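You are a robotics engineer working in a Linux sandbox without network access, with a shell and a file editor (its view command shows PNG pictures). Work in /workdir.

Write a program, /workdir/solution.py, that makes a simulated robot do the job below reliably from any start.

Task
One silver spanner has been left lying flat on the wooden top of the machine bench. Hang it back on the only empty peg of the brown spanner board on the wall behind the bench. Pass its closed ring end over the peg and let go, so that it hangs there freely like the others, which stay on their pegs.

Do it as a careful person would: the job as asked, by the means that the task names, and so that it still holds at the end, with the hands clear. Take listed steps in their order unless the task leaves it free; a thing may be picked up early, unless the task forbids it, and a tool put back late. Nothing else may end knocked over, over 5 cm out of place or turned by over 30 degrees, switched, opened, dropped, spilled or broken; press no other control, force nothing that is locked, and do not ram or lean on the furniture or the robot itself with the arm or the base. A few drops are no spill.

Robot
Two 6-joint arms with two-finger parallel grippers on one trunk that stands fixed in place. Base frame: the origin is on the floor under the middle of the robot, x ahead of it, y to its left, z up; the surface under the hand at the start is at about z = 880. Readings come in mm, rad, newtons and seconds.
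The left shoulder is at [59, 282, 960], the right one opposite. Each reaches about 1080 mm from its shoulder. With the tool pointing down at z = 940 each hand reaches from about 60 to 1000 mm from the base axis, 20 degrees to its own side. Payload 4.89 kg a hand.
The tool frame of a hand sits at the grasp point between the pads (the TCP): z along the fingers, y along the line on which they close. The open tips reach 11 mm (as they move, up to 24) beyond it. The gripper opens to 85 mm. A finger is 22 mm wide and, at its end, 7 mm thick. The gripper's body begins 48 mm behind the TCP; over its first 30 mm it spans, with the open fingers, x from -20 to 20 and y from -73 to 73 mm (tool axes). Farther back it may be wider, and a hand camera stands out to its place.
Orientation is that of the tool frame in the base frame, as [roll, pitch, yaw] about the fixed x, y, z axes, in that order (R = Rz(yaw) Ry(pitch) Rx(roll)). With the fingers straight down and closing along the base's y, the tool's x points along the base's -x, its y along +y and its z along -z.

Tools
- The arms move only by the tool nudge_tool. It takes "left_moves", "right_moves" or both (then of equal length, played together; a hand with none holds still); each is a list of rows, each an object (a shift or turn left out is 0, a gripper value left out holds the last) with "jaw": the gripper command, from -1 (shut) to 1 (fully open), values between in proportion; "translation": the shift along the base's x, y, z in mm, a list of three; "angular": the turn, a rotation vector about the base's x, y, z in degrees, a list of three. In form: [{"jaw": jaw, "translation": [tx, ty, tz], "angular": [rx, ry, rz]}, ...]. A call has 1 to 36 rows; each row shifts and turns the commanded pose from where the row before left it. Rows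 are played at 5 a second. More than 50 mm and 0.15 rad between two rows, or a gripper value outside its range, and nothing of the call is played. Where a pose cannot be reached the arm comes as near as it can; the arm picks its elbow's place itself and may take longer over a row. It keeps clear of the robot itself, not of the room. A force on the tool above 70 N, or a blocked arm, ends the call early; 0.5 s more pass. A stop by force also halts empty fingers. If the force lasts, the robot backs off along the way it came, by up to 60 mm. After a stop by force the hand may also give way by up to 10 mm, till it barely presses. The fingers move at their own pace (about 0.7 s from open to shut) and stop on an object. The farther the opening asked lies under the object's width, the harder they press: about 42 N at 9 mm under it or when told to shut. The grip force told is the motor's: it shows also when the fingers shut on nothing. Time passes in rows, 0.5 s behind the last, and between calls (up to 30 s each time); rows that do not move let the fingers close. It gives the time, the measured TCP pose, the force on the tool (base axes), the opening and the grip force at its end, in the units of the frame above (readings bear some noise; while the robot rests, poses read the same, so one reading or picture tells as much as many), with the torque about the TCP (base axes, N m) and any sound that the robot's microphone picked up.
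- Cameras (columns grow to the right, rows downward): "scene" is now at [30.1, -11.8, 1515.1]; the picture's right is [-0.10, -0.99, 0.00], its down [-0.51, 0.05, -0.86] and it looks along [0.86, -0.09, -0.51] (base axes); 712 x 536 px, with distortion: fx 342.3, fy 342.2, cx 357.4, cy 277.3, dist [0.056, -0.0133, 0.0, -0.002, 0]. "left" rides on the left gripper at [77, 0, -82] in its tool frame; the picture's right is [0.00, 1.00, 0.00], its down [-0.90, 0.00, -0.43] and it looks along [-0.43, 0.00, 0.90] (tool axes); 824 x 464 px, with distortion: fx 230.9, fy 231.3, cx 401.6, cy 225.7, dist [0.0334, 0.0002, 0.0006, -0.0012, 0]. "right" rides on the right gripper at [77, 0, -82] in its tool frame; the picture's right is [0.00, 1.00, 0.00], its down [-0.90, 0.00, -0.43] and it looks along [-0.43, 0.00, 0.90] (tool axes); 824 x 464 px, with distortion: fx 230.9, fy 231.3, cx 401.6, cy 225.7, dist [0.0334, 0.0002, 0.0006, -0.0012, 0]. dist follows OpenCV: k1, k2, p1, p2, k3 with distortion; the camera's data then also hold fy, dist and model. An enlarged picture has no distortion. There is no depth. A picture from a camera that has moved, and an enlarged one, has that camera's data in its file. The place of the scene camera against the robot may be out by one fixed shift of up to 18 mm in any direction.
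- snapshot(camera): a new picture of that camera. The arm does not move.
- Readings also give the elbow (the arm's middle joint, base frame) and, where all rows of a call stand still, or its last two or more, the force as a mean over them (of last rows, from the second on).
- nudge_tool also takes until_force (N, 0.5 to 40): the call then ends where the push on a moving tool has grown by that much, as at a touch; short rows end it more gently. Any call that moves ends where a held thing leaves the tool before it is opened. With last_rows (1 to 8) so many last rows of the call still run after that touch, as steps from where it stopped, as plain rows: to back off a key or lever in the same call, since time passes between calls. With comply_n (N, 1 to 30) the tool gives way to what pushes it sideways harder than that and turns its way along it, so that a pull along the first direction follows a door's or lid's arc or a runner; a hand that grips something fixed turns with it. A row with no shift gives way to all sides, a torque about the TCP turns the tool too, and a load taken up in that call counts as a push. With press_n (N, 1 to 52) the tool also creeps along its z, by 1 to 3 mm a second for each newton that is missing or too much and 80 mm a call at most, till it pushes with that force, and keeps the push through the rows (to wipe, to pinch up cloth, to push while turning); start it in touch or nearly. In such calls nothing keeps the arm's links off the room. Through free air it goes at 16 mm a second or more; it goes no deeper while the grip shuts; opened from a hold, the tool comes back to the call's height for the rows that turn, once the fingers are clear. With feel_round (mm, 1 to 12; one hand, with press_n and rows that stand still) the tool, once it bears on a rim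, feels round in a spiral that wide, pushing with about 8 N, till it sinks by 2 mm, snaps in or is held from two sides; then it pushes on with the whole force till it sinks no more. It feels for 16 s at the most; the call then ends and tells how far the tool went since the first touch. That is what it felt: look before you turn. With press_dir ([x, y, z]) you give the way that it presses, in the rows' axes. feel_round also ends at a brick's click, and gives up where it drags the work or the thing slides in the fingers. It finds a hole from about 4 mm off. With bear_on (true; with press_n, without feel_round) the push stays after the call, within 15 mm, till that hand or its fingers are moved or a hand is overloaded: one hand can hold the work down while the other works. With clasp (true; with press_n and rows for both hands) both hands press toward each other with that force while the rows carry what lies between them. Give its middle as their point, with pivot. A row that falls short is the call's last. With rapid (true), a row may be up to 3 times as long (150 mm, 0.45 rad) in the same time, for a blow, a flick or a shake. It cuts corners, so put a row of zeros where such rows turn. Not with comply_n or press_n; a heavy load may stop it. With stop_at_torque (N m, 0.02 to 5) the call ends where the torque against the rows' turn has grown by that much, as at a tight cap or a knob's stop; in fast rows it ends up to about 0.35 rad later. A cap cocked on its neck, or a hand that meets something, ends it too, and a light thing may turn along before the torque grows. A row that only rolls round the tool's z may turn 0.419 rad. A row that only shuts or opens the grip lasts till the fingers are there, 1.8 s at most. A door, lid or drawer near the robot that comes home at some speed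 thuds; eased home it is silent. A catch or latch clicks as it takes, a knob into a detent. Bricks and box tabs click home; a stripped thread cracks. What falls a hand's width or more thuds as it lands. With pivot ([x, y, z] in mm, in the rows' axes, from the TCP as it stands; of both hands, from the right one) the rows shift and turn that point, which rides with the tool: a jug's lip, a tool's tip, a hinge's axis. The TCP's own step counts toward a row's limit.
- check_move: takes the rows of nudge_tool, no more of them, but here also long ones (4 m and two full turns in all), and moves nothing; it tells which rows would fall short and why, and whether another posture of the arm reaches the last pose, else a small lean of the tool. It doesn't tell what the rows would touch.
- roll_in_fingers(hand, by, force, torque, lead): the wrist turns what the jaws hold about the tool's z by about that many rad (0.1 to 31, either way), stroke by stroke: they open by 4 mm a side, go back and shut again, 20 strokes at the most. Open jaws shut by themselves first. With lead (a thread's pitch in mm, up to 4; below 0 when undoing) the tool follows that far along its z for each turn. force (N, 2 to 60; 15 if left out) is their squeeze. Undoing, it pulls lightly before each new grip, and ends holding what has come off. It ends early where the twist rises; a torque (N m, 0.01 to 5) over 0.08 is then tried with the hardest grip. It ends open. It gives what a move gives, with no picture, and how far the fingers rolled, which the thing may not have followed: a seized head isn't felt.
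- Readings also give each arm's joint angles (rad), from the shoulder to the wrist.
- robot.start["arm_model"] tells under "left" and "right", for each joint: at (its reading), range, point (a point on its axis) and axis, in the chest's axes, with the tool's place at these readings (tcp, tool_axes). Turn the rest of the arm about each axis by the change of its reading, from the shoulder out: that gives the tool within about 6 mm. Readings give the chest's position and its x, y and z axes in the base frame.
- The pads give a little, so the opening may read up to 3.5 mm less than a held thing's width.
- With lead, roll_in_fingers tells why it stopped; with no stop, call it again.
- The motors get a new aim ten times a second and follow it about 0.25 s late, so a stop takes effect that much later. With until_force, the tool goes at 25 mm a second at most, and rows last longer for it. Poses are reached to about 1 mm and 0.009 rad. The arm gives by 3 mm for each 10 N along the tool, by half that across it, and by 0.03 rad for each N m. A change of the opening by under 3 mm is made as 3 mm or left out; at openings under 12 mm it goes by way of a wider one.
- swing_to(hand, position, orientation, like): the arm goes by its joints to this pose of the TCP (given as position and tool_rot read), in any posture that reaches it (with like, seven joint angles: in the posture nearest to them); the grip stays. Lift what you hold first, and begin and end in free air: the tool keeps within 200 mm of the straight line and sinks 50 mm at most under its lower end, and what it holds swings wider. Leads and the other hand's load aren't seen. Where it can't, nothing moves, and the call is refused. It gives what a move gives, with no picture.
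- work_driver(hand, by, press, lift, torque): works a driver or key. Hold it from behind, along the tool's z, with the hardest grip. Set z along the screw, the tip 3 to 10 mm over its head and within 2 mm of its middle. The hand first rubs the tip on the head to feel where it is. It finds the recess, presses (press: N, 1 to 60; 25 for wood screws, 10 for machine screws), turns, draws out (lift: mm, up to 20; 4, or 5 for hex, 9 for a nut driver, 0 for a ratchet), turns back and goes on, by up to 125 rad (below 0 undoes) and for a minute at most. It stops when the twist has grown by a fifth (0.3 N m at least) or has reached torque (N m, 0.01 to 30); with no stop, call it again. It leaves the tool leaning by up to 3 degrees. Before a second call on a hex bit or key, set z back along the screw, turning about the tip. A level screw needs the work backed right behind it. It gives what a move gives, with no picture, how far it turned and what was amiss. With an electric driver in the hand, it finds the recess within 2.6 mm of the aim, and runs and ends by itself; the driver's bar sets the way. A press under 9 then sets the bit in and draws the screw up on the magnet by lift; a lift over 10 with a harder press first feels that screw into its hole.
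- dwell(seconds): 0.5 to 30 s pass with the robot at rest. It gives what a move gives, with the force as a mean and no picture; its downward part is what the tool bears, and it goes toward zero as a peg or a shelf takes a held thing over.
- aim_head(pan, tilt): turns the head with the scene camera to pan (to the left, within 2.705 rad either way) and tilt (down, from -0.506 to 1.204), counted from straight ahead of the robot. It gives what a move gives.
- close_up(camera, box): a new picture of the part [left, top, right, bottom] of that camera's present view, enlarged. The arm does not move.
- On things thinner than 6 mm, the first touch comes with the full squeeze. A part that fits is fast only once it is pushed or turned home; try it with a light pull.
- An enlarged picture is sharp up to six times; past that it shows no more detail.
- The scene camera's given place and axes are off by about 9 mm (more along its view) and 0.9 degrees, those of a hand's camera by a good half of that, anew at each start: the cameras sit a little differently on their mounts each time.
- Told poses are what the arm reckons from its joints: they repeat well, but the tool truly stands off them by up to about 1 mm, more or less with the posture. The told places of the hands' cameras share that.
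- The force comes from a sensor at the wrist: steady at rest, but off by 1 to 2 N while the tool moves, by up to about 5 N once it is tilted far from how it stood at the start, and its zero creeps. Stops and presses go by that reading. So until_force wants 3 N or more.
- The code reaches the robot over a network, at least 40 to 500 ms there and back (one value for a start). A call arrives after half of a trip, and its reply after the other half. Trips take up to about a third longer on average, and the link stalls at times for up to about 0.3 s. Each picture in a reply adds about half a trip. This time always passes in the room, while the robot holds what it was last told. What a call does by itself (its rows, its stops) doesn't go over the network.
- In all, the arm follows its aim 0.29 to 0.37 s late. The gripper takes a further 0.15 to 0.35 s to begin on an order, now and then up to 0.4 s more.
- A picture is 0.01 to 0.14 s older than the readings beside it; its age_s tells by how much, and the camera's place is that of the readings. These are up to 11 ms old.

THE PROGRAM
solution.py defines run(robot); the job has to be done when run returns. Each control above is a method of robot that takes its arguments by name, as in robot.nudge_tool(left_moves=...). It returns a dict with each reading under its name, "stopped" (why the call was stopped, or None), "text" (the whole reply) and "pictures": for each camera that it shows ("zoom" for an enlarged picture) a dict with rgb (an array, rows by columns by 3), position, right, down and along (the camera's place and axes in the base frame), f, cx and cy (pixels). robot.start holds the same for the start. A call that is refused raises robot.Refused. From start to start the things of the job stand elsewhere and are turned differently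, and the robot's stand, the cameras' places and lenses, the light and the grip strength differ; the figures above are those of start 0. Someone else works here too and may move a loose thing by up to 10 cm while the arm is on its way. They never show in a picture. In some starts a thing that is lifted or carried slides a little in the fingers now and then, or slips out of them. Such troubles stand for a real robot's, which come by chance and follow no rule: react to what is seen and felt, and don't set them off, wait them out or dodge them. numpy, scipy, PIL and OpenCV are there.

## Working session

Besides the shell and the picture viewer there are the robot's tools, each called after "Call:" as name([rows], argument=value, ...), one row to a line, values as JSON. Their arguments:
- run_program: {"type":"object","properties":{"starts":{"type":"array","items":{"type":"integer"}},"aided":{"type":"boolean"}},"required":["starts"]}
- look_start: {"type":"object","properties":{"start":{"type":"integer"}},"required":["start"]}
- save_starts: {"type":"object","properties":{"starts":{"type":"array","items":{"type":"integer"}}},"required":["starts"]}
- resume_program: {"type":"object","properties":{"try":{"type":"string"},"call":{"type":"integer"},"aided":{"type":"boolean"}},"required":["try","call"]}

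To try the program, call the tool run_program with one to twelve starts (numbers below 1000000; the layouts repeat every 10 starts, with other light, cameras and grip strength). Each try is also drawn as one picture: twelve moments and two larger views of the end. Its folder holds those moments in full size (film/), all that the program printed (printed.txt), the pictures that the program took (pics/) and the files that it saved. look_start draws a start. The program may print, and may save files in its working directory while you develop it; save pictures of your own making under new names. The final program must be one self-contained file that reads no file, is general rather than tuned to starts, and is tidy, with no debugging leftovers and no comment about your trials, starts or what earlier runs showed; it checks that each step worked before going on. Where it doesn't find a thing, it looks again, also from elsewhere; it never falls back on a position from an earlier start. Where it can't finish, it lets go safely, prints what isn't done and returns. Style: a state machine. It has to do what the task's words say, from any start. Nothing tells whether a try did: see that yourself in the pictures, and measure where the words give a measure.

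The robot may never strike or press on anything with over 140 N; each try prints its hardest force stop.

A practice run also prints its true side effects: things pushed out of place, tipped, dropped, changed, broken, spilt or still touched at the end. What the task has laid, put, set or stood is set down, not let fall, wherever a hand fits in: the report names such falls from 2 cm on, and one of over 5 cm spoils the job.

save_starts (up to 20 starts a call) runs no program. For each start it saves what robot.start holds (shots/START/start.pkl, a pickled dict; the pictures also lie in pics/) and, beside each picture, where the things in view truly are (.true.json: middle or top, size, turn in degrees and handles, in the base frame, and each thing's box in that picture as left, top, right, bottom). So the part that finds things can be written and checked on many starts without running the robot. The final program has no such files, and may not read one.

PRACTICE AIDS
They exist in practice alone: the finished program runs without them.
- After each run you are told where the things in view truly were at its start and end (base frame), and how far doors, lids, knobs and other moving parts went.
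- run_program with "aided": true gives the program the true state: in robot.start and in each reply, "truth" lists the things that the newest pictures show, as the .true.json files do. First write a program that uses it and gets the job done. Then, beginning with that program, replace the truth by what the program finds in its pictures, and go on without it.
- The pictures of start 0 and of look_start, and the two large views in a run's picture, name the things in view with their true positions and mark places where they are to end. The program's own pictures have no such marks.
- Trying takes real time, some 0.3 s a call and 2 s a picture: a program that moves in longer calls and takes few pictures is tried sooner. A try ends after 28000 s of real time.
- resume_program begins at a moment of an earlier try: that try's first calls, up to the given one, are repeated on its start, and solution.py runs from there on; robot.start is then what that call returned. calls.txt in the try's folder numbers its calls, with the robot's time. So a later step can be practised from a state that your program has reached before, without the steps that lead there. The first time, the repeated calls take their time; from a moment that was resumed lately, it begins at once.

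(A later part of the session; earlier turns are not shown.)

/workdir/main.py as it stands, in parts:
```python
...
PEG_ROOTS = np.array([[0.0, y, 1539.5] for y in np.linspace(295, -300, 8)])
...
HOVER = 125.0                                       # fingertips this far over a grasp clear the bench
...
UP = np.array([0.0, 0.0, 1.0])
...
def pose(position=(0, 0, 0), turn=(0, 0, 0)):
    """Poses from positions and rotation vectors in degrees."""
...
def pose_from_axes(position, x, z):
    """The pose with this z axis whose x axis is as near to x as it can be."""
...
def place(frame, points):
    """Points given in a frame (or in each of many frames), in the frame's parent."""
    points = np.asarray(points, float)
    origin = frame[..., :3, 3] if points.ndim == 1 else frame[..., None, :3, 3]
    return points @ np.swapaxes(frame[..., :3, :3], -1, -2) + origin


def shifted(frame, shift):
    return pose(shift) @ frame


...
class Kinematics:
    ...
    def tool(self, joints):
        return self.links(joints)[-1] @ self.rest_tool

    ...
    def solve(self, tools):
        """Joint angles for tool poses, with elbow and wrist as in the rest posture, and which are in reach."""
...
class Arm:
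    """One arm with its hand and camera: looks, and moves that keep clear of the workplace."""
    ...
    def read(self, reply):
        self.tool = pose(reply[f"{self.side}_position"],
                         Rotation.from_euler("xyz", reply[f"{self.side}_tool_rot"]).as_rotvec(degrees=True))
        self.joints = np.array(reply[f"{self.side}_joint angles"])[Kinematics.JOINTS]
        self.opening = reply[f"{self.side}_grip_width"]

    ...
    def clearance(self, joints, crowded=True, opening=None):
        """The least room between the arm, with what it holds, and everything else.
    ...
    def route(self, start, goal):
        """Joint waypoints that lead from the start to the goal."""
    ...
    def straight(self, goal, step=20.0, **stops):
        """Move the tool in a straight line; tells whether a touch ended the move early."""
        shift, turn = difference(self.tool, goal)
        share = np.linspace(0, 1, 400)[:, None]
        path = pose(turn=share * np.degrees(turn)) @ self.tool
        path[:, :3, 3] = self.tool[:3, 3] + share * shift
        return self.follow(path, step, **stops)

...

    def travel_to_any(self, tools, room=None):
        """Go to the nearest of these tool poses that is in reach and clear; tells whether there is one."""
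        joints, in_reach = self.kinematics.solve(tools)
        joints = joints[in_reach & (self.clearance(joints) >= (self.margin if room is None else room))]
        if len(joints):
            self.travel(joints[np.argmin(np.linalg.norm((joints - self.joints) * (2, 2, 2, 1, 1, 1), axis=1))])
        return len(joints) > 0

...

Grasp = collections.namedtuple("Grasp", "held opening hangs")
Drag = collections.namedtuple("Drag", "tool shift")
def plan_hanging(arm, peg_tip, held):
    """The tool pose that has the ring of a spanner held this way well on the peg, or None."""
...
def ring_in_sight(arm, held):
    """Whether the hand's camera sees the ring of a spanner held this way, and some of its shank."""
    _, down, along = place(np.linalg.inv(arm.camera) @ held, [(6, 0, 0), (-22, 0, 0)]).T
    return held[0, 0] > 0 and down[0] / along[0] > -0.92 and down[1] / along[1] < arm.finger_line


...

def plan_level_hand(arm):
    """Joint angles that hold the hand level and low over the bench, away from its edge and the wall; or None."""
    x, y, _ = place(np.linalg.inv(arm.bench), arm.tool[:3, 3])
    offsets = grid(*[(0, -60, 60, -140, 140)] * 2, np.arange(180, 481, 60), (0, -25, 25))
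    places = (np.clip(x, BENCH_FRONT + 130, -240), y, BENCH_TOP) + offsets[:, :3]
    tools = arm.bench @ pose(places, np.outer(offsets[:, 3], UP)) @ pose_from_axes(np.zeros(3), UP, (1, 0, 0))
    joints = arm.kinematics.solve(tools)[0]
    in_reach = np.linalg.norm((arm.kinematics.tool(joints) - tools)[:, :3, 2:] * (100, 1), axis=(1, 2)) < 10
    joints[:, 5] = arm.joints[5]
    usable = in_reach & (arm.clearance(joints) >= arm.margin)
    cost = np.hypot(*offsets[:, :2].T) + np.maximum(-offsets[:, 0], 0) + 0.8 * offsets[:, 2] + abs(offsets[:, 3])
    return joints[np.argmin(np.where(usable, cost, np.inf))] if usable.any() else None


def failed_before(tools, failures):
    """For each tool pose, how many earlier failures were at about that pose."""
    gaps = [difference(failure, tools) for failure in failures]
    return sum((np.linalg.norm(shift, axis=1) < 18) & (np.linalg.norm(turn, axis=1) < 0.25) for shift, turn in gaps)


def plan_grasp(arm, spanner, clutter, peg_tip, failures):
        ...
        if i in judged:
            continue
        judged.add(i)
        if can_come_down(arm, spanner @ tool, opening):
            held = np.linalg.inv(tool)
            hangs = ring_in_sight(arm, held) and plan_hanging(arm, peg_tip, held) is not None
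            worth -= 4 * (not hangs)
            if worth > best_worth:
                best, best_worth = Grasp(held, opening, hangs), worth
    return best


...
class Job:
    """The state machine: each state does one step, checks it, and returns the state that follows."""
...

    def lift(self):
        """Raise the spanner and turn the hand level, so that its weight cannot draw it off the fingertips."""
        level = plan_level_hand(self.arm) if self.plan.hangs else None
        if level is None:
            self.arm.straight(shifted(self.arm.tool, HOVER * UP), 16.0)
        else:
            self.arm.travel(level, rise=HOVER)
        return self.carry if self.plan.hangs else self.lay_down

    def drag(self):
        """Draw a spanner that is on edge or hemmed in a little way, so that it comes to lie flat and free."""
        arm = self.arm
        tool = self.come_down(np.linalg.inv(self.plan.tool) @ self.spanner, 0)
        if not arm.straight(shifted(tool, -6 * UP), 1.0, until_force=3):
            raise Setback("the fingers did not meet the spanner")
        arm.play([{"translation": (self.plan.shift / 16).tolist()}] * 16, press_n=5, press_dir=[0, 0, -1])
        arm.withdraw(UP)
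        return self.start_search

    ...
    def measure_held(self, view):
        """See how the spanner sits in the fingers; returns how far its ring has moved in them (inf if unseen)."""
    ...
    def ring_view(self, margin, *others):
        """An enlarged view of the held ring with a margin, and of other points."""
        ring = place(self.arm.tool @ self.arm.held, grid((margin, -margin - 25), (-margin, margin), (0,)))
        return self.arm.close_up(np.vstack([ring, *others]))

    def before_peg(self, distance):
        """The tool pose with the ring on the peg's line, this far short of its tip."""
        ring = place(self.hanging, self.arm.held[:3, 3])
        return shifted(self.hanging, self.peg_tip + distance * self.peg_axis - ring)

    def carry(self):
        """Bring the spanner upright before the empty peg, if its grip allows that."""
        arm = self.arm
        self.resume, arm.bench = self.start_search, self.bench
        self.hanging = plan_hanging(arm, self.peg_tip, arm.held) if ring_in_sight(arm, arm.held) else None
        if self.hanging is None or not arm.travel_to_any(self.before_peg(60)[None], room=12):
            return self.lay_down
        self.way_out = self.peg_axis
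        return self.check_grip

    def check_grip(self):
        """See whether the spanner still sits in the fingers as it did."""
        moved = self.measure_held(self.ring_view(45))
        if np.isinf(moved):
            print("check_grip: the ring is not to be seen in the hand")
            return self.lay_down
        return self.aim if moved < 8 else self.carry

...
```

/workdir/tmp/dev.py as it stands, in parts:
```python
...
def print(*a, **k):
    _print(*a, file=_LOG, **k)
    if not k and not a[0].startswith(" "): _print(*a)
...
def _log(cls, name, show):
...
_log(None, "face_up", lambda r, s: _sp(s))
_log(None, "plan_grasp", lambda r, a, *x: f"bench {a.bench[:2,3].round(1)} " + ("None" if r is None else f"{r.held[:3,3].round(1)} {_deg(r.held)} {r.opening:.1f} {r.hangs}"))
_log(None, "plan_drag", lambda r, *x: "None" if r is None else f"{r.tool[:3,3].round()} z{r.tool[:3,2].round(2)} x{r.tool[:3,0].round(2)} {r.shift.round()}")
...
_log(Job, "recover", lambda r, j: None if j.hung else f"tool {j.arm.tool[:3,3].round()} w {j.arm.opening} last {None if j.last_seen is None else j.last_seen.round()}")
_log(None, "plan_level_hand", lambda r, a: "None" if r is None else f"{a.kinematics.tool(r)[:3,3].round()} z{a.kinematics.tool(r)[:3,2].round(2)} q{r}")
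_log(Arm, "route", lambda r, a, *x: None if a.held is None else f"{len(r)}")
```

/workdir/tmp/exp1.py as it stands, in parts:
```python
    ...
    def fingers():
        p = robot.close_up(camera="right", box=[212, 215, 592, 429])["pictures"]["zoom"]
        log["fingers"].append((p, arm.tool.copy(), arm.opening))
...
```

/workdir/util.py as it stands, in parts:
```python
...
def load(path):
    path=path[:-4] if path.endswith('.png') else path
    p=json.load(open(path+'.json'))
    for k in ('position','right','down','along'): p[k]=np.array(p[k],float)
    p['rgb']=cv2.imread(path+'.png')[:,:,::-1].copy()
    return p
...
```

View /workdir/runs/017_start2/film.png

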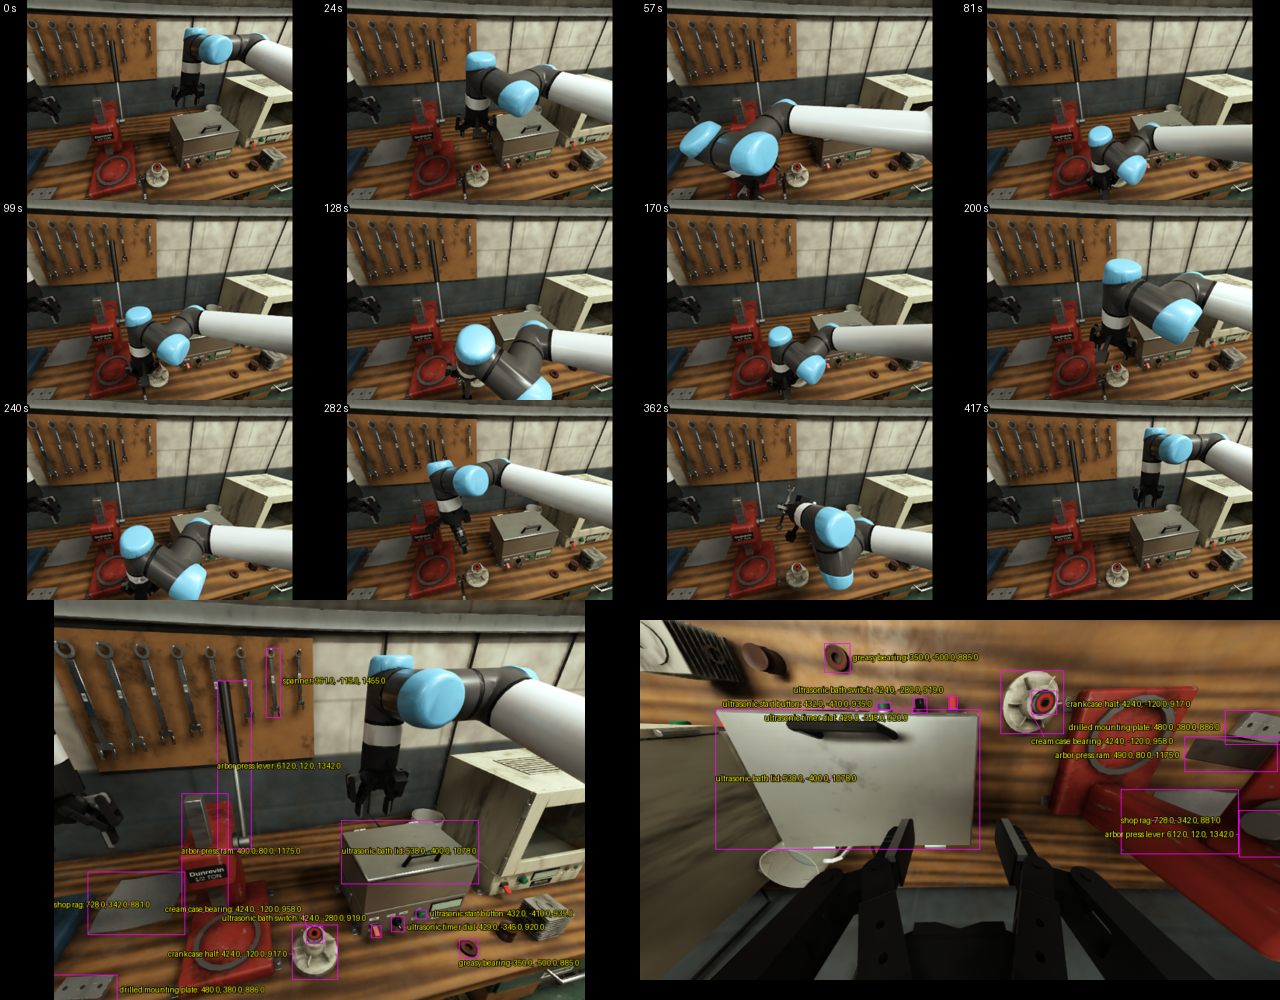

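```bash
cd /workdir && python3 - <<'E'
s=open('main.py').read()
def rep(a,b,n=1):
    global s
    assert s.count(a)==n,(s.count(a),a)
    s=s.replace(a,b)
def cut(a,b):
    global s
    i=s.index(a); j=s.index(b,i); s=s[:i]+s[j:]
def between(a,b,new):
    global s
    i=s.index(a); j=s.index(b,i); s=s[:i]+new+s[j:]
cut('def plan_level_hand','def failed_before')
rep('"held opening hangs"','"held opening"')
rep('Grasp(held, opening, hangs)','Grasp(held, opening)')
rep('def travel_to_any(self, tools, room=None):','def travel_to_any(self, tools, room=None, rise=0.0):')
rep('* (2, 2, 2, 1, 1, 1), axis=1))])','* (2, 2, 2, 1, 1, 1), axis=1))], rise)')
between('    def lift(self):','    def drag(self):','''    def lift(self):
        """Raise the spanner clear of the things on the bench, and go on to the peg if its grip allows that."""
        self.arm.bench = self.bench
        if self.bring_before_peg(rise=HOVER):
            return self.check_grip
        self.arm.straight(shifted(self.arm.tool, HOVER * UP), 16.0)
        return self.lay_down

''')
between('    def carry(self):','    def check_grip(self):','''    def bring_before_peg(self, rise=0.0):
        """Bring the spanner upright before the empty peg; tells whether its grip allows that."""
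        arm = self.arm
        self.resume = self.start_search
        self.hanging = plan_hanging(arm, self.peg_tip, arm.held) if ring_in_sight(arm, arm.held) else None
        return self.hanging is not None and arm.travel_to_any(self.before_peg(60)[None], 12, rise)

    def carry(self):
        """Take the spanner to the peg anew, as it now sits in the fingers."""
        return self.check_grip if self.bring_before_peg() else self.lay_down

''')
rep('''        self.way_out = self.peg_axis
        return self.check_grip
''','') if False else None
rep('''        moved = self.measure_held(self.ring_view(45))
''','''        self.way_out = self.peg_axis
        moved = self.measure_held(self.ring_view(45))
''')
open('main.py','w').write(s)
d=open('tmp/dev.py').read()
d=d.replace(" {r.hangs}","")
d=d[:d.index('_log(None, "plan_level_hand"')]
d+='''_log(Arm, "route", lambda r, a, *x: None if a.held is None else " ".join(f"{a.kinematics.tool(q)[:3,3].round()} z{a.kinematics.tool(q)[2,2]:.2f}" for q in r))
'''
open('tmp/dev.py','w').write(d)
E
grep -n "def check_grip" -A12 main.py; grep -n "rise" main.py | cut -c1-150
cat > tmp/fake.py <<'E'
import pickle, numpy as np, sys
sys.path.insert(0,'/workdir')
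import main as M
np.set_printoptions(suppress=True, linewidth=200, precision=2)
class R:
    def __init__(s,k): s.start=pickle.load(open(f'/workdir/shots/{k}/start.pkl','rb'))
    def dwell(s,seconds): return s.start
def arm(k):
    b={0:(988,148,0),3:(988,148,0)}.get(k,(988,98,0))
    if k==5:
        tip=np.array([953,-692,0.]); Rz=M.pose(turn=(0,0,-45)); o=tip-M.place(Rz,(-25,-215,0)); b=(o[0],o[1],-45)
    bench=M.pose((b[0],b[1],0),(0,0,b[2]))
    a=M.Arm(R(k),'right',bench); a.margin=25.; a.opening=12.4
    tip=M.place(bench,M.PEG_ROOTS[6]+M.PEG_LENGTH*M.PEG_AXIS)
    return a,bench,tip
E
cat > tmp/t_route.py <<'E'
import sys; sys.path.insert(0,'/workdir/tmp')
from fake import *
import time
for k,c,yaw in [(0,(331,-11),33),(2,(368,-50),90),(3,(373,0),90),(5,(732,-378),45),(6,(366,-62),-74),(8,(493,-50),90),(9,(397,-63),76)]:
  for flip in (0,180):
    a,bench,tip=arm(k)
    h=np.radians(yaw+90+flip)
    sp=M.pose_from_axes((*c,883.5),(np.cos(h),np.sin(h),0),-M.UP)@M.pose(-M.SPANNER_MIDDLE)
    held=M.pose((80,0,20.7)); tool=sp@np.linalg.inv(held); a.held=held
    q,ok=a.kinematics.solve(M.shifted(tool,125*M.UP)[None])
    hang=M.plan_hanging(a,tip,held); ring=M.place(hang,held[:3,3]); pre=M.shifted(hang,tip+60*bench[:3,:3]@M.PEG_AXIS-ring)
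    g,ok2=a.kinematics.solve(pre[None])
    t=time.time()
    try: r=a.route(q[0],g[0])
    except M.Setback: r=None
    print(k,flip,ok,q[0],g[0],r and [(M.place(np.linalg.inv(bench),a.kinematics.tool(w)[:3,3]).round(),a.kinematics.tool(w)[2,2].round(2)) for w in r[:-1]],'%.1f'%(time.time()-t), a.clearance(np.linspace(q[0],g[0],12)).round())
E
python3 tmp/t_route.py
```

```text
1271:    def check_grip(self):
1272-        """See whether the spanner still sits in the fingers as it did."""
1273-        self.way_out = self.peg_axis
1274-        moved = self.measure_held(self.ring_view(45))
1275-        if np.isinf(moved):
1276-            print("check_grip: the ring is not to be seen in the hand")
1277-            return self.lay_down
1278-        return self.aim if moved < 8 else self.carry
1279-
1280-    def aim(self):
1281-        """Fix the peg's tip by looking past the ring on either side."""
1282-        arm, across, origins, directions = self.arm, self.bench[:3, 1], [], []
1283-        for side in (-1, 1):
808:    def travel(self, goal, rise=0.0):
809:        """Go to these joint angles on a clear route, which may begin with a straight rise."""
810:        lead_in = shifted(self.tool, np.outer(np.arange(0, rise, 0.5), UP))
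811:        start = self.kinematics.solve(lead_in[-1:])[0][0] if rise else self.joints
819:    def travel_to_any(self, tools, room=None, rise=0.0):
824:            self.travel(joints[np.argmin(np.linalg.norm((joints - self.joints) * (2, 2, 2, 1, 1, 1), axis=1))], rise)
1197:        if self.bring_before_peg(rise=HOVER):
1260:    def bring_before_peg(self, rise=0.0):
1265:        return self.hanging is not None and arm.travel_to_any(self.before_peg(60)[None], 12, rise)
0 0 [ True] [ 0.72 -0.    1.87  1.87  1.57  1.71] [0.25 0.58 0.83 2.98 1.61 2.97] [(array([-499., -283., 1378.]), np.float64(-0.7))] 1.1 [ 18.  37.  16. -26. -25.  -8. -22.  -7.  21.  63.  54.  35.]
0 180 [ True] [ 0.7  -0.01  1.88  1.87  1.57 -1.44] [0.25 0.58 0.83 2.98 1.61 2.97] [(array([-410., -207., 1127.]), np.float64(-0.9))] 0.3 [ 18.  45. -19. -30.  -7.  -3. -10. -29.  -3.  28.  57.  35.]
2 0 [ True] [ 0.6  -0.03  1.9   1.86  1.57  0.6 ] [0.26 0.56 0.86 2.99 1.83 2.97] [(array([-390., -267., 1265.]), np.float64(-0.82))] 0.6 [ 18.   9.  -5. -19. -30. -31. -21.   4.  17.  46.  48.  38.]
2 180 [ True] [ 0.59 -0.03  1.89  1.86  1.57 -2.55] [0.26 0.56 0.86 2.99 1.83 2.97] [(array([-386., -214., 1128.]), np.float64(-0.9))] 0.3 [ 18.   6.  -9. -25. -34.  -8.  -1.  -5.  14.  28.  50.  38.]
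3 0 [ True] [0.68 0.07 1.79 1.86 1.57 0.68] [0.25 0.58 0.83 2.98 1.61 2.97] [(array([-374., -262., 1264.]), np.float64(-0.83))] 0.6 [ 18.   6.  -8. -17. -37. -29. -15.  -3.  20.  57.  52.  35.]
3 180 [ True] [ 0.67  0.08  1.79  1.86  1.57 -2.47] [0.25 0.58 0.83 2.98 1.61 2.97] [(array([-377., -210., 1125.]), np.float64(-0.9))] 0.3 [ 19.   4. -13. -27. -39.   0.  11.  -3.  11.  31.  50.  35.]
5 0 [ True] [-0.13  0.42  1.35  1.77  1.57  0.65] [-0.27  0.6   0.8   2.97  2.09  2.97] [(array([-318., -178., 1058.]), np.float64(-0.99))] 0.2 [ 8.  8.  5.  2.  3. 22. 29. 38. 47. 34. 33. 38.]
5 180 [ True] [-0.14  0.43  1.33  1.76  1.57 -2.5 ] [-0.27  0.6   0.8   2.97  2.09  2.97] [(array([-266., -208., 1222.]), np.float64(-0.87))] 0.2 [  9.   7. -15.   9.  15.  22.  30.  28.  33.  41.  35.  38.]
6 0 [ True] [ 0.57 -0.05  1.91  1.86  1.57 -2.85] [0.26 0.56 0.86 2.99 1.83 2.97] [(array([-389., -223., 1128.]), np.float64(-0.9))] 0.3 [ 19.  16.  -1. -19. -32.  -5.   5.  -1.  14.  28.  51.  38.]
6 180 [ True] [ 0.58 -0.06  1.93  1.86  1.57  0.3 ] [0.26 0.56 0.86 2.99 1.83 2.97] [(array([-393., -223., 1129.]), np.float64(-0.9)), (array([-251., -212., 1174.]), np.float64(-0.76))] 0.3 [ 18.  28.   3. -13. -26. -25. -18.   0.  16.  45.  49.  38.]
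8 0 [ True] [0.47 0.18 1.67 1.85 1.57 0.47] [0.26 0.56 0.86 2.99 1.83 2.97] [(array([-304., -246., 1123.]), np.float64(-0.9))] 0.2 [ 18.   1.  -1. -25.  -9.  15.  25.  35.  46.  45.  38.  38.]
8 180 [ True] [ 0.47  0.19  1.66  1.85  1.57 -2.67] [0.26 0.56 0.86 2.99 1.83 2.97] [(array([-298., -283., 1151.]), np.float64(-0.79))] 0.6 [ 18.   3. -11. -27.  10.  17.  26.  35.  46.  54.  40.  38.]
9 0 [ True] [ 0.54 -0.01  1.88  1.87  1.57  0.79] [0.26 0.56 0.86 2.99 1.83 2.97] [(array([-372., -232., 1127.]), np.float64(-0.9))] 0.3 [ 18.  17. -13. -13. -22. -18.  -1.  15.  29.  52.  45.  38.]
9 180 [ True] [ 0.53 -0.    1.87  1.87  1.57 -2.36] [0.26 0.56 0.86 2.99 1.83 2.97] [(array([-368., -235., 1127.]), np.float64(-0.9))] 0.3 [ 18.  21.  -3. -27. -13.   6.  15.   8.  24.  36.  48.  38.]
```

```bash
cd /workdir && cat > tmp/stress.py <<'E'

# forced drops, to practise the recovery
_rng = None
_truth = {}
_plan = {"left": 3, "at": None}
_play = Arm.play
def _dropping_play(self, rows, **stops):
    if self.held is not None and _plan["at"] is not None and not stops:
        if _plan["at"] < len(rows):
            i = _plan["at"]; _plan["at"] = None; _plan["left"] -= 1
            rows = [dict(r) for r in rows[:i + 3]] + [{} for _ in range(6)]
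            rows[i]["jaw"] = -0.55; rows[i + 5]["jaw"] = -1
            print("    FORCED DROP at row", i)
        else:
            _plan["at"] -= len(rows)
    return _play(self, rows, **stops)
Arm.play = _dropping_play
_take = Job.take
@_ft.wraps(_take)
def _t(self):
    r = _take(self)
    _plan["at"] = int(_rng.integers(8, 48)) if _plan["left"] > 0 else None
    return r
Job.take = _t
_log(Job, "inspect", lambda r, j: f"TRUE {_truth.get('s')}")
_log(Job, "search", lambda r, j: None if j.spanner is not None else f"TRUE {_truth.get('s')}")
def run(robot):
    global _rng
    _rng = np.random.default_rng(int(robot.start["pictures"]["scene"]["rgb"].sum()) + SEED)
    class W:
        def __getattr__(s, n):
            f = getattr(robot, n)
            if n != "close_up": return f
            def g(**k):
                r = f(**k)
                t = r.get("truth") or []
                for x in (t["things"] if isinstance(t, dict) else t):
                    if x["name"] == "spanner": _truth["s"] = [x.get(q) for q in ("centre", "yaw", "tilt", "foot_top_z")]
                return r
            return g
    Job(W()).run()
E
(cat main.py tmp/dev.py; echo "SEED=1"; cat tmp/stress.py) > solution.py; python3 -c "import solution"; rm -f log.txt
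cat > tmp/show.sh <<'E'
#!/bin/bash
for d in "$@"; do echo "== $d"; grep -v "come_down\|calibrate \|read_board \|meet\|-> None" /workdir/runs/$d/log.txt | sed 's/([0-9.]*s)//; s/  */ /g' | cut -c1-170; done
E
chmod +x tmp/show.sh
```

```text
(no output)
```

Call:
run_program(starts=[0,1,5], aided=true)

```text
start 0: the program ran to its end; ended at 1989 s after 834 calls; force stops 0; side effects: wall spanner was dropped, not set down; picture: runs/018_start0/film.png
truly, at the start (base frame, mm): spanner middle [331.0, -11.0, 883.0], turned 33.0 degrees; seventh spanner peg top [963.0, -65.0, 1547.0], turned -90.0 degrees; arbor press ram middle [490.0, 130.0, 1175.0], slid to 0.0 (shut 0.0, open 78.0); ultrasonic bath lid middle [538.0, -350.0, 1078.0], turned to -0.0 degrees (shut 0.0, open 100.0); arbor press lever middle [612.0, 62.0, 1342.0], turned to 0.0 degrees (shut 0.0, open 124.0); ultrasonic start button middle [432.0, -360.0, 935.0], slid to -0.0 (shut 0.0, open 5.0); ultrasonic timer dial middle [429.0, -295.0, 920.0], turned to 0.0 degrees (shut 0.0, open 60.0); ultrasonic bath switch middle [424.0, -230.0, 919.0], turned to -25.0 degrees (shut -25.0, open 25.0); drill quill middle [510.0, 630.0, 1253.0], slid to -0.0 (shut 0.0, open 70.0); cream case bearing middle [598.0, -70.0, 958.0], slid to 0.0 (shut 0.0, open 10.0); drilled mounting plate middle [480.0, 430.0, 886.0], turned 78.0 degrees; crankcase half middle [598.0, -70.0, 917.0], turned 90.0 degrees; greasy bearing middle [350.0, -450.0, 885.0], turned 90.0 degrees; shop rag middle [728.0, 392.0, 881.0], its own corners [[827.0, 288.0, 881.0], [833.0, 486.0, 881.0], [634.0, 492.0, 881.0], [628.0, 295.0, 881.0]], 100% lying open
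truly, at the end (base frame, mm): spanner middle [964.0, -3.0, 883.0], turned 173.0 degrees; seventh spanner peg top [963.0, -65.0, 1547.0], turned -90.0 degrees; arbor press ram middle [490.0, 130.0, 1175.0], slid to 0.0 (shut 0.0, open 78.0); ultrasonic bath lid middle [538.0, -350.0, 1078.0], turned to -0.0 degrees (shut 0.0, open 100.0); arbor press lever middle [612.0, 62.0, 1342.0], turned to 0.0 degrees (shut 0.0, open 124.0); ultrasonic start button middle [432.0, -360.0, 935.0], slid to -0.0 (shut 0.0, open 5.0); ultrasonic timer dial middle [429.0, -295.0, 920.0], turned to 0.0 degrees (shut 0.0, open 60.0); ultrasonic bath switch middle [424.0, -230.0, 919.0], turned to -25.0 degrees (shut -25.0, open 25.0); drill quill middle [510.0, 630.0, 1253.0], slid to -0.0 (shut 0.0, open 70.0); cream case bearing middle [598.0, -70.0, 958.0], slid to 0.0 (shut 0.0, open 10.0); drilled mounting plate middle [480.0, 430.0, 886.0], turned 78.0 degrees; crankcase half middle [598.0, -70.0, 917.0], turned 90.0 degrees; greasy bearing middle [350.0, -450.0, 885.0], turned 90.0 degrees; shop rag middle [728.0, 392.0, 881.0], its own corners [[827.0, 288.0, 881.0], [833.0, 486.0, 881.0], [634.0, 492.0, 881.0], [628.0, 295.0, 881.0]], 100% lying open
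truly, parts that move: arbor press ram slides from 0 (shut) to 78 (open) mm: 0 at the start, 0 to 0 on the way, 0 at the end; ultrasonic bath lid turns from 0 (shut) to 100 (open) degrees: -0 at the start, -0 to -0 on the way, -0 at the end; arbor press lever turns from 0 (shut) to 124 (open) degrees: 0 at the start, 0 to 0 on the way, 0 at the end; ultrasonic start button slides from 0 (shut) to 5 (open) mm: -0 at the start, -0 to -0 on the way, -0 at the end; ultrasonic timer dial turns from 0 (shut) to 60 (open) degrees: 0 at the start, 0 to 0 on the way, 0 at the end; ultrasonic bath switch turns from -25 (shut) to 25 (open) degrees: -25 at the start, -25 to -25 on the way, -25 at the end; drill quill slides from 0 (shut) to 70 (open) mm: -0 at the start, -0 to -0 on the way, -0 at the end; cream case bearing slides from 0 (shut) to 10 (open) mm: 0 at the start, 0 to 0 on the way, 0 at the end
lay_down: the spanner has slipped in the fingers
inspect: the camera cannot get round the spanner
inspect: the camera cannot get round the spanner
inspect: a closer look shows no spanner there
inspect: the camera cannot get round the spanner
drag: the fingers did not meet the spanner
inspect: a closer look shows no spanner there
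drag: the spanner is no longer where it was seen
inspect: a closer look shows no spanner there
drag: the spanner is no longer where it was seen
inspect: a closer look shows no spanner there
drag: the spanner is no longer where it was seen
inspect: a closer look shows no spanner there
drag: the spanner is no longer where it was seen
inspect: a closer look shows no spanner there
drag: the spanner is no longer where it was seen
inspect: a closer look shows no spanner there
drag: the spanner is no longer where it was seen
inspect: a closer look shows no spanner there
drag: the spanner is no longer where it was seen
drag: the spanner is no longer where it was seen
drag: the spanner is no longer where it was seen
inspect: a closer look shows no spanner there
inspect: a closer look shows no spanner there
drag: the spanner is no longer where it was seen
inspect: a closer look shows no spanner there
drag: the spanner is no longer where it was seen
inspect: there is no room for the fingers at the spanner
inspect: a closer look shows no spanner there
inspect: a closer look shows no spanner there
drag: the spanner is no longer where it was seen
inspect: a closer look shows no spanner there
drag: the spanner is no longer where it was seen
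inspect: a closer look shows no spanner there
drag: the spanner is no longer where it was seen
inspect: a closer look shows no spanner there
drag: the spanner is no longer where it was seen
inspect: a closer look shows no spanner there
inspect: a closer look shows no spanner there
drag: the spanner is no longer where it was seen
Not done: the spanner is not on its peg.

start 1: the program ran to its end; ended at 205 s after 88 calls; force stops 0; side effects: wall spanner is still touched; picture: runs/018_start1/film.png
truly, at the start (base frame, mm): spanner middle [391.0, -50.0, 883.0], turned 90.0 degrees; seventh spanner peg top [963.0, -115.0, 1547.0], turned -90.0 degrees; ultrasonic bath lid middle [538.0, -400.0, 1078.0], turned to -0.0 degrees (shut 0.0, open 100.0); arbor press ram middle [490.0, 80.0, 1175.0], slid to 0.0 (shut 0.0, open 78.0); drill quill middle [510.0, 580.0, 1253.0], slid to -0.0 (shut 0.0, open 70.0); drill guard middle [445.0, 580.0, 1215.0], turned to 0.0 degrees (shut 0.0, open 110.0); arbor press lever middle [612.0, 12.0, 1342.0], turned to 0.0 degrees (shut 0.0, open 124.0); ultrasonic bath switch middle [424.0, -280.0, 919.0], turned to -25.0 degrees (shut -25.0, open 25.0); cream case bearing middle [447.0, -120.0, 958.0], slid to 0.0 (shut 0.0, open 10.0); drill feed lever middle [529.0, 495.0, 1475.0], turned to -0.0 degrees (shut 0.0, open 100.0); ultrasonic timer dial middle [429.0, -345.0, 920.0], turned to 0.0 degrees (shut 0.0, open 60.0); ultrasonic start button middle [432.0, -410.0, 935.0], slid to -0.0 (shut 0.0, open 5.0); drilled mounting plate middle [480.0, 380.0, 886.0], turned 78.0 degrees; crankcase half middle [447.0, -120.0, 917.0], turned 90.0 degrees; shop rag middle [728.0, 342.0, 881.0], its own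 corners [[827.0, 238.0, 881.0], [833.0, 436.0, 881.0], [634.0, 442.0, 881.0], [628.0, 245.0, 881.0]], 100% lying open; greasy bearing middle [350.0, -500.0, 885.0], turned 90.0 degrees
truly, at the end (base frame, mm): spanner middle [877.0, -138.0, 1422.0], turned -86.0 degrees; seventh spanner peg top [963.0, -115.0, 1547.0], turned -90.0 degrees; spanner middle [965.0, -200.0, 1464.0], turned -90.0 degrees; spanner middle [965.0, -30.0, 1445.0], turned -90.0 degrees; arbor press ram middle [490.0, 80.0, 1175.0], slid to 0.0 (shut 0.0, open 78.0); spanner middle [965.0, 55.0, 1436.0], turned -90.0 degrees; spanner middle [965.0, 140.0, 1427.0], turned -90.0 degrees; drill quill middle [510.0, 580.0, 1253.0], slid to -0.0 (shut 0.0, open 70.0); drill guard middle [445.0, 580.0, 1215.0], turned to 0.0 degrees (shut 0.0, open 110.0); arbor press lever middle [612.0, 12.0, 1342.0], turned to 0.0 degrees (shut 0.0, open 124.0); drill feed lever middle [529.0, 495.0, 1475.0], turned to -0.0 degrees (shut 0.0, open 100.0); drilled mounting plate middle [480.0, 380.0, 886.0], turned 78.0 degrees; spanner middle [965.0, 225.0, 1418.0], turned -90.0 degrees; shop rag middle [728.0, 342.0, 881.0], its own corners [[827.0, 238.0, 881.0], [833.0, 436.0, 881.0], [634.0, 442.0, 881.0], [628.0, 245.0, 881.0]], 100% lying open
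truly, parts that move: ultrasonic bath lid turns from 0 (shut) to 100 (open) degrees: -0 at the start, -0 to -0 on the way, -0 at the end; arbor press ram slides from 0 (shut) to 78 (open) mm: 0 at the start, 0 to 0 on the way, 0 at the end; drill quill slides from 0 (shut) to 70 (open) mm: -0 at the start, -0 to -0 on the way, -0 at the end; drill guard turns from 0 (shut) to 110 (open) degrees: 0 at the start, 0 to 0 on the way, 0 at the end; arbor press lever turns from 0 (shut) to 124 (open) degrees: 0 at the start, 0 to 0 on the way, 0 at the end; ultrasonic bath switch turns from -25 (shut) to 25 (open) degrees: -25 at the start, -25 to -25 on the way, -25 at the end; cream case bearing slides from 0 (shut) to 10 (open) mm: 0 at the start, 0 to 0 on the way, 0 at the end; drill feed lever turns from 0 (shut) to 100 (open) degrees: -0 at the start, -0 to -0 on the way, -0 at the end
line_up: the spanner has moved in the fingers
lay_down: there is no free place to set the spanner down
lay_down: there is no free place to set the spanner down
lay_down: there is no free place to set the spanner down
lay_down: there is no free place to set the spanner down
lay_down: there is no free place to set the spanner down
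lay_down: there is no free place to set the spanner down
lay_down: there is no free place to set the spanner down
lay_down: there is no free place to set the spanner down
lay_down: there is no free place to set the spanner down
lay_down: there is no free place to set the spanner down
lay_down: there is no free place to set the spanner down
lay_down: there is no free place to set the spanner down
lay_down: there is no free place to set the spanner down
lay_down: there is no free place to set the spanner down
lay_down: there is no free place to set the spanner down
lay_down: there is no free place to set the spanner down
lay_down: there is no free place to set the spanner down
lay_down: there is no free place to set the spanner down
lay_down: there is no free place to set the spanner down
lay_down: there is no free place to set the spanner down
lay_down: there is no free place to set the spanner down
lay_down: there is no free place to set the spanner down
lay_down: there is no free place to set the spanner down
lay_down: there is no free place to set the spanner down
lay_down: there is no free place to set the spanner down
lay_down: there is no free place to set the spanner down
lay_down: there is no free place to set the spanner down
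lay_down: there is no free place to set the spanner down
lay_down: there is no free place to set the spanner down
lay_down: there is no free place to set the spanner down
lay_down: there is no free place to set the spanner down
lay_down: there is no free place to set the spanner down
lay_down: there is no free place to set the spanner down
lay_down: there is no free place to set the spanner down
lay_down: there is no free place to set the spanner down
lay_down: there is no free place to set the spanner down
lay_down: there is no free place to set the spanner down
lay_down: there is no free place to set the spanner down
lay_down: there is no free place to set the spanner down
lay_down: there is no free place to set the spanner down
finish: there is no free place to set the spanner down
Not done: the spanner is not on its peg.

start 5: the program ran to its end; ended at 2026 s after 826 calls; force stops 0; side effects: wall spanner was dropped, not set down; picture: runs/018_start5/film.png
truly, at the start (base frame, mm): spanner middle [732.0, -378.0, 883.0], turned 45.0 degrees; seventh spanner peg top [953.0, -692.0, 1547.0], turned -135.0 degrees; arbor press ram middle [757.0, -219.0, 1175.0], slid to 0.0 (shut 0.0, open 78.0); arbor press lever middle [795.0, -354.0, 1342.0], turned to 0.0 degrees (shut 0.0, open 124.0); ultrasonic bath switch middle [456.0, -427.0, 919.0], turned to -25.0 degrees (shut -25.0, open 25.0); ultrasonic bath lid middle [451.0, -592.0, 1078.0], turned to -0.0 degrees (shut 0.0, open 100.0); ultrasonic timer dial middle [413.0, -477.0, 920.0], turned to -0.0 degrees (shut 0.0, open 60.0); cream case bearing middle [722.0, -467.0, 958.0], slid to 0.0 (shut 0.0, open 10.0); ultrasonic start button middle [369.0, -524.0, 935.0],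 slid to -0.0 (shut 0.0, open 5.0); crankcase half middle [722.0, -467.0, 917.0], turned 45.0 degrees
truly, at the end (base frame, mm): spanner middle [801.0, -836.0, 893.0], turned 63.0 degrees; seventh spanner peg top [953.0, -692.0, 1547.0], turned -135.0 degrees; arbor press ram middle [757.0, -219.0, 1175.0], slid to 0.0 (shut 0.0, open 78.0); arbor press lever middle [795.0, -354.0, 1342.0], turned to 0.0 degrees (shut 0.0, open 124.0); ultrasonic bath switch middle [456.0, -427.0, 919.0], turned to -25.0 degrees (shut -25.0, open 25.0); ultrasonic bath lid middle [451.0, -592.0, 1078.0], turned to -0.0 degrees (shut 0.0, open 100.0); ultrasonic timer dial middle [413.0, -477.0, 920.0], turned to -0.0 degrees (shut 0.0, open 60.0); cream case bearing middle [722.0, -467.0, 958.0], slid to 0.0 (shut 0.0, open 10.0); ultrasonic start button middle [369.0, -524.0, 935.0], slid to -0.0 (shut 0.0, open 5.0); crankcase half middle [722.0, -467.0, 917.0], turned 45.0 degrees
truly, parts that move: arbor press ram slides from 0 (shut) to 78 (open) mm: 0 at the start, 0 to 0 on the way, 0 at the end; arbor press lever turns from 0 (shut) to 124 (open) degrees: 0 at the start, 0 to 0 on the way, 0 at the end; ultrasonic bath switch turns from -25 (shut) to 25 (open) degrees: -25 at the start, -25 to -25 on the way, -25 at the end; ultrasonic bath lid turns from 0 (shut) to 100 (open) degrees: -0 at the start, -0 to -0 on the way, -0 at the end; ultrasonic timer dial turns from 0 (shut) to 60 (open) degrees: -0 at the start, -0 to -0 on the way, -0 at the end; cream case bearing slides from 0 (shut) to 10 (open) mm: 0 at the start, 0 to 0 on the way, 0 at the end; ultrasonic start button slides from 0 (shut) to 5 (open) mm: -0 at the start, -0 to -0 on the way, -0 at the end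; bearings drawer slides from 0 (shut) to 336 (open) mm: 0 at the start, 0 to 0 on the way, 0 at the end
lift: the spanner has slipped in the fingers
inspect: the camera cannot get round the spanner
inspect: a closer look shows no spanner there
lift: the spanner has slipped in the fingers
lift: the spanner has slipped in the fingers
inspect: the camera cannot get round the spanner
inspect: the camera cannot get round the spanner
inspect: a closer look shows no spanner there
inspect: the camera cannot get round the spanner
drag: the spanner is no longer where it was seen
inspect: a closer look shows no spanner there
drag: the spanner is no longer where it was seen
inspect: a closer look shows no spanner there
drag: the spanner is no longer where it was seen
inspect: a closer look shows no spanner there
drag: the fingers did not meet the spanner
inspect: a closer look shows no spanner there
drag: the spanner is no longer where it was seen
inspect: a closer look shows no spanner there
drag: the spanner is no longer where it was seen
inspect: a closer look shows no spanner there
drag: the spanner is no longer where it was seen
inspect: a closer look shows no spanner there
drag: the spanner is no longer where it was seen
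search: the arm did not reach its waypoint
inspect: a closer look shows no spanner there
inspect: there is no room for the fingers at the spanner
inspect: a closer look shows no spanner there
inspect: a closer look shows no spanner there
inspect: there is no room for the fingers at the spanner
inspect: there is no room for the fingers at the spanner
drag: the spanner is no longer where it was seen
inspect: a closer look shows no spanner there
inspect: a closer look shows no spanner there
inspect: the camera cannot get round the spanner
inspect: there is no room for the fingers at the spanner
inspect: a closer look shows no spanner there
inspect: a closer look shows no spanner there
drag: the spanner is no longer where it was seen
inspect: a closer look shows no spanner there
Not done: the spanner is not on its peg.
```

```bash
cd /workdir && tmp/show.sh 018_start0 | head -48; tmp/show.sh 018_start1 | head -14;  tmp/show.sh 018_start5 | head -60
```

```text
== 018_start0
START_SEARCH detect_spanner 3 [429. -51. 880.] -> [331.2 -10.7 883.1] x[-0.53 0.85 -0.01] roll 0 [0.63 0.65 0.16 0.51] 
INSPECT face_up [330.8 -10.6 884.2] x[-0.53 0.85 0.01] roll 0 
 plan_grasp bench [988.8 148.9] [96. 0. 20.7] [0. 0. 0.] 24.4 
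 inspect TRUE [[331.0, -11.0, 883.0], 33.0, 0, [879.0, 887.0]] 
TAKE LIFT route [ 581. -70. 1124.] z-0.90 [ 861. -86. 1464.] z0.00 
CHECK_GRIP measure_held 59.2 [37. 0.5 26.6] [-0.3 -4.2 -0.5] [0.71 0. ] 
CARRY LAY_DOWN route [ 745. -111. 1356.] z-0.83 [ 744. -92. 1032.] z-1.00 
 FORCED DROP at row 11
lay_down: the spanner has slipped in the fingers
RECOVER recover tool [ 826. -97. 1400.] w 0.0 last [ 851. -138. 1386.] 
START_SEARCH detect_spanner 3 [ 851. -138. 880.] -> [964.6 -4.2 883.7] x[0.13 0.99 0. ] roll 2 [ 0.63 0.6 -0.46 0.59] 
INSPECT inspect: the camera cannot get round the spanner
RECOVER recover tool [ 902. -60. 1059.] w 85.1 last [ 851. -138. 1386.] 
 detect_spanner 3 [819. -71. 880.] -> [964.6 -3.9 884.5] x[0.13 0.99 0. ] roll 3 [ 0.61 0.64 -0.48 0.55] 
INSPECT inspect: the camera cannot get round the spanner
RECOVER recover tool [ 902. -60. 1059.] w 85.1 last [ 851. -138. 1386.] 
 detect_spanner 3 [ 818. -371. 880.] -> [ 791.4 -455.7 914.6] x[-1. 0.02 0.08] roll -69 [ 0.24 0.6 -0.28 0.24] 
INSPECT inspect: a closer look shows no spanner there
RECOVER recover tool [ 795. -390. 1059.] w 85.1 last [ 851. -138. 1386.] 
 detect_spanner 3 [619. -81. 880.] -> [965.1 -4.4 883.3] x[0.12 0.99 0. ] roll 3 [ 0.78 0.67 -0.43 0.49] 
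INSPECT inspect: the camera cannot get round the spanner
RECOVER recover tool [ 884. -69. 1047.] w 85.1 last [ 851. -138. 1386.] 
 detect_spanner 3 [ 538. -351. 1086.] -> [ 445.9 -402.4 1104.8] x[0.04 0.97 0.26] roll -74 [0.48 0.56 0.12 0.47] 
INSPECT face_up [ 445. -401.7 1094.3] x[0.04 0.96 0.29] roll -65 
 plan_drag [ 444. -437. 1114.] z[ 0. 0. -1.] x[0.04 1. 0. ] [-45. 0. 0.] 
 inspect TRUE [[964.0, -3.0, 883.0], 173.0, 180, [879.0, 887.0]] 
RECOVER recover tool [ 445. -443. 1169.] w 0.0 last [ 446. -402. 1105.] 
START_SEARCH detect_spanner 3 [ 446. -402. 880.] -> [ 420.1 -325.8 1023.8] x[-0.01 -1. 0.02] roll -89 [0.28 0.49 0.03 0.43] 
INSPECT inspect: a closer look shows no spanner there
RECOVER recover tool [ 479. -295. 1168.] w 85.1 last [ 446. -402. 1105.] 
 detect_spanner 3 [ 538. -351. 1086.] -> [ 445.7 -298.2 1105.7] x[ 0.04 -0.96 0.27] roll -73 [0.49 0.59 0.09 0.53] 
INSPECT face_up [ 444.4 -299. 1100.8] x[ 0.05 -0.94 0.33] roll 64 
 plan_drag [ 443. -264. 1119.] z[ 0. 0. -1.] x[ 0.05 -1. 0. ] [-45. 0. 0.] 
 inspect TRUE [[964.0, -3.0, 883.0], 173.0, 180, [879.0, 887.0]] 
DRAG drag: the spanner is no longer where it was seen
RECOVER recover tool [ 442. -264. 1244.] w 0.0 last [ 446. -298. 1106.] 
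START_SEARCH detect_spanner 3 [ 446. -298. 880.] -> [ 266. -348. 894.] x[0.04 1. 0.05] roll -39 [ 0.37 0.52 -0.11 0.3 ] 
INSPECT inspect: a closer look shows no spanner there
RECOVER recover tool [ 246. -286. 1038.] w 84.7 last [ 446. -298. 1106.] 
 detect_spanner 3 [ 538. -351. 1086.] -> [ 445.9 -298.7 1106.1] x[ 0.05 -0.96 0.28] roll -73 [0.47 0.59 0.12 0.55] 
INSPECT face_up [ 444.9 -298.8 1100.1] x[ 0.05 -0.94 0.34] roll 64 
 plan_drag [ 443. -264. 1118.] z[ 0. 0. -1.] x[-0.46 -0.89 0. ] [-45. 0. 0.] 
 inspect TRUE [[964.0, -3.0, 883.0], 173.0, 180, [879.0, 887.0]] 
DRAG drag: the spanner is no longer where it was seen
RECOVER recover tool [ 444. -264. 1243.] w 0.0 last [ 446. -299. 1106.] 
START_SEARCH detect_spanner 3 [ 446. -299. 880.] -> [ 260. -347.7 877.7] x[0.06 1. 0.06] roll -39 [ 0.33 0.55 -0.14 0.48] 
INSPECT inspect: a closer look shows no spanner there
== 018_start1
START_SEARCH detect_spanner 3 [ 430. -101. 880.] -> [391.6 -51.2 882.7] x[-1. 0.01 0.02] roll 0 [0.71 0.63 0.37 0.47] 
INSPECT face_up [390.5 -50.4 883.8] x[-1. 0. 0.01] roll -2 
 plan_grasp bench [988.4 100.3] [76. 0. 20.7] [0. 0. 0.] 24.4 
 inspect TRUE [[391.0, -50.0, 883.0], 90.0, 0, [879.0, 887.0]] 
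TAKE LIFT route [ 612. -175. 1264.] z-0.83 [ 862. -129. 1483.] z0.00 
CHECK_GRIP measure_held 2.3 [76.6 0.1 23. ] [ 0.4 -2.5 0.8] [0.55 0.44] 
AIM FORCED DROP at row 0
LINE_UP measure_held 71.4 [ 8.5 0.6 44.4] [ 0.1 -40.2 0.3] [0.34 0. ] 
line_up: the spanner has moved in the fingers
RECOVER recover tool [ 855. -129. 1483.] w 12.8 last [392. -51. 883.] 
CARRY LAY_DOWN lay_down: there is no free place to set the spanner down
RECOVER recover tool [ 855. -129. 1483.] w 12.8 last [392. -51. 883.] 
CARRY LAY_DOWN lay_down: there is no free place to set the spanner down
== 018_start5
START_SEARCH detect_spanner 3 [ 585. -308. 880.] -> [ 731.6 -379.2 884.8] x[-0.71 0.71 0. ] roll -1 [0.56 0.62 0.74 0.67] 
INSPECT face_up [ 731.6 -379.1 883.7] x[-0.7 0.71 0. ] roll 2 
 plan_grasp bench [1126.2 -555.4] [80. 0. 20.7] [0. 0. 0.] 24.4 
 inspect TRUE [[732.0, -378.0, 883.0], 45.0, 0, [879.0, 887.0]] 
TAKE LIFT route [ 787. -513. 1221.] z-0.87 [ 875. -627. 1478.] z0.01 
 FORCED DROP at row 23
lift: the spanner has slipped in the fingers
RECOVER recover tool [ 875. -627. 1479.] w 0.0 last [ 890. -642. 1476.] 
 detect_spanner 3 [ 849. -596. 880.] -> [1003.6 -688.6 883.6] x[0.7 0.72 0.03] roll -88 [ 0.26 0.7 -0.3 0.2 ] 
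INSPECT inspect: the camera cannot get round the spanner
RECOVER recover tool [ 872. -642. 1080.] w 85.3 last [ 890. -642. 1476.] 
 detect_spanner 3 [ 699. -462. 880.] -> [ 499.4 -474.2 881.9] x[ 0.77 -0.63 0.12] roll -37 [ 0.27 0.49 -0.17 0.15] 
INSPECT inspect: a closer look shows no spanner there
RECOVER recover tool [ 498. -410. 1132.] w 85.3 last [ 890. -642. 1476.] 
 detect_spanner 3 [ 638. -809. 880.] -> [ 714. -765.6 881.9] x[-0.97 0.23 0.02] roll -2 [0.74 0.59 0.62 0.6 ] 
INSPECT face_up [ 714.6 -765.8 883. ] x[-0.97 0.22 0.02] roll -2 
 plan_grasp bench [1124.1 -558.2] [88. 0. 20.7] [0. 0. 0.] 24.4 
 inspect TRUE [[717.0, -765.0, 883.0], 77.0, 0, [879.0, 887.0]] 
TAKE LIFT route [ 839. -601. 1096.] z-0.92 [ 791. -641. 1485.] z-0.20 [ 870. -632. 1472.] z0.00 
 FORCED DROP at row 12
lift: the spanner has slipped in the fingers
RECOVER recover tool [ 792. -640. 1485.] w 0.0 last [ 808. -653. 1482.] 
START_SEARCH detect_spanner 3 [ 808. -653. 880.] -> [ 777.9 -595.1 884. ] x[ 0.06 1. -0.02] roll -4 [ 0.62 0.65 -0.37 0.65] 
INSPECT face_up [ 778.7 -593.8 883.9] x[0.06 1. 0. ] roll -3 
 plan_grasp bench [1122.7 -555.4] [88. 0. 20.7] [0. 0. 0.] 24.4 
 inspect TRUE [[894.0, -753.0, 1464.0], -135.0, 88, [1377.0, 1550.0]] 
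TAKE LIFT route [ 901. -570. 1395.] z-0.38 [ 870. -632. 1472.] z-0.00 
 FORCED DROP at row 5
lift: the spanner has slipped in the fingers
RECOVER recover tool [ 877. -626. 1464.] w 0.0 last [ 894. -639. 1468.] 
START_SEARCH detect_spanner 3 [ 885. -630. 880.] -> [ 804.6 -835. 888.6] x[0.46 0.89 0.01] roll -74 [ 0.38 0.67 -0.16 0.35] 
INSPECT inspect: the camera cannot get round the spanner
RECOVER recover tool [ 742. -827. 1077.] w 85.3 last [ 894. -639. 1468.] 
 detect_spanner 3 [ 849. -596. 880.] -> [1010.6 -682.3 883.6] x[-0.71 -0.7 0.05] roll -87 [ 0.24 0.66 -0.23 0.44] 
INSPECT inspect: the camera cannot get round the spanner
RECOVER recover tool [ 880. -636. 1081.] w 85.3 last [ 894. -639. 1468.] 
 detect_spanner 3 [ 699. -462. 880.] -> [ 502.8 -473.9 888. ] x[ 0.78 -0.61 0.15] roll -36 [ 0.26 0.48 -0.08 0.15] 
INSPECT inspect: a closer look shows no spanner there
RECOVER recover tool [ 524. -413. 1138.] w 85.3 last [ 894. -639. 1468.] 
 detect_spanner 3 [ 638. -809. 880.] -> [ 799.1 -837.1 892.2] x[-0.47 -0.88 -0. ] roll -84 [0.4 0.64 0.33 0.32] 
INSPECT inspect: the camera cannot get round the spanner
RECOVER recover tool [ 781. -730. 1059.] w 85.3 last [ 894. -639. 1468.] 
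 detect_spanner 3 [ 453. -598. 1086.] -> [ 419.8 -493.4 1098.2] x[-0.63 -0.71 0.31] roll -71 [0.48 0.61 0.29 0.53] 
INSPECT face_up [ 421.7 -492.3 1095.6] x[-0.65 -0.7 0.31] roll 64 
 plan_drag [ 446. -467. 1114.] z[ 0. 0. -1.] x[-0.68 -0.73 0. ] [-39. 22. 0.] 
 inspect TRUE [[801.0, -836.0, 893.0], 63.0, 90, [878.0, 908.0]] 
DRAG drag: the spanner is no longer where it was seen
RECOVER recover tool [ 446. -467. 1238.] w 0.0 last [ 420. -493. 1098.] 
START_SEARCH detect_spanner 3 [ 420. -493. 880.] -> [ 373.4 -489.2 990.6] x[-0.57 -0.71 0.41] roll -66 [0.41 0.44 0.05 0.38] 
INSPECT inspect: a closer look shows no spanner there
RECOVER recover tool [ 351. -428. 1141.] w 85.3 last [ 420. -493. 1098.] 
 detect_spanner 3 [ 453. -598. 1086.] -> [ 417.8 -491.7 1098.7] x[-0.62 -0.71 0.32] roll -70 [0.5 0.58 0.21 0.56] 
INSPECT face_up [ 420.4 -489.2 1097.6] x[-0.63 -0.71 0.32] roll 64 
 plan_drag [ 444. -463. 1116.] z[ 0. 0. -1.] x[-0.95 -0.31 0. ] [-39. 22. 0.] 
 inspect TRUE [[801.0, -836.0, 893.0], 63.0, 90, [878.0, 908.0]] 
DRAG drag: the spanner is no longer where it was seen
RECOVER recover tool [ 444. -463. 1241.] w 0.0 last [ 418. -492. 1099.] 
START_SEARCH detect_spanner 3 [ 418. -492. 880.] -> [ 370.4 -503.1 1017.1] x[0.71 0.7 0.1 ] roll -84 [ 0.29 0.47 -0.02 0.49] 
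INSPECT inspect: a closer look shows no spanner there
```

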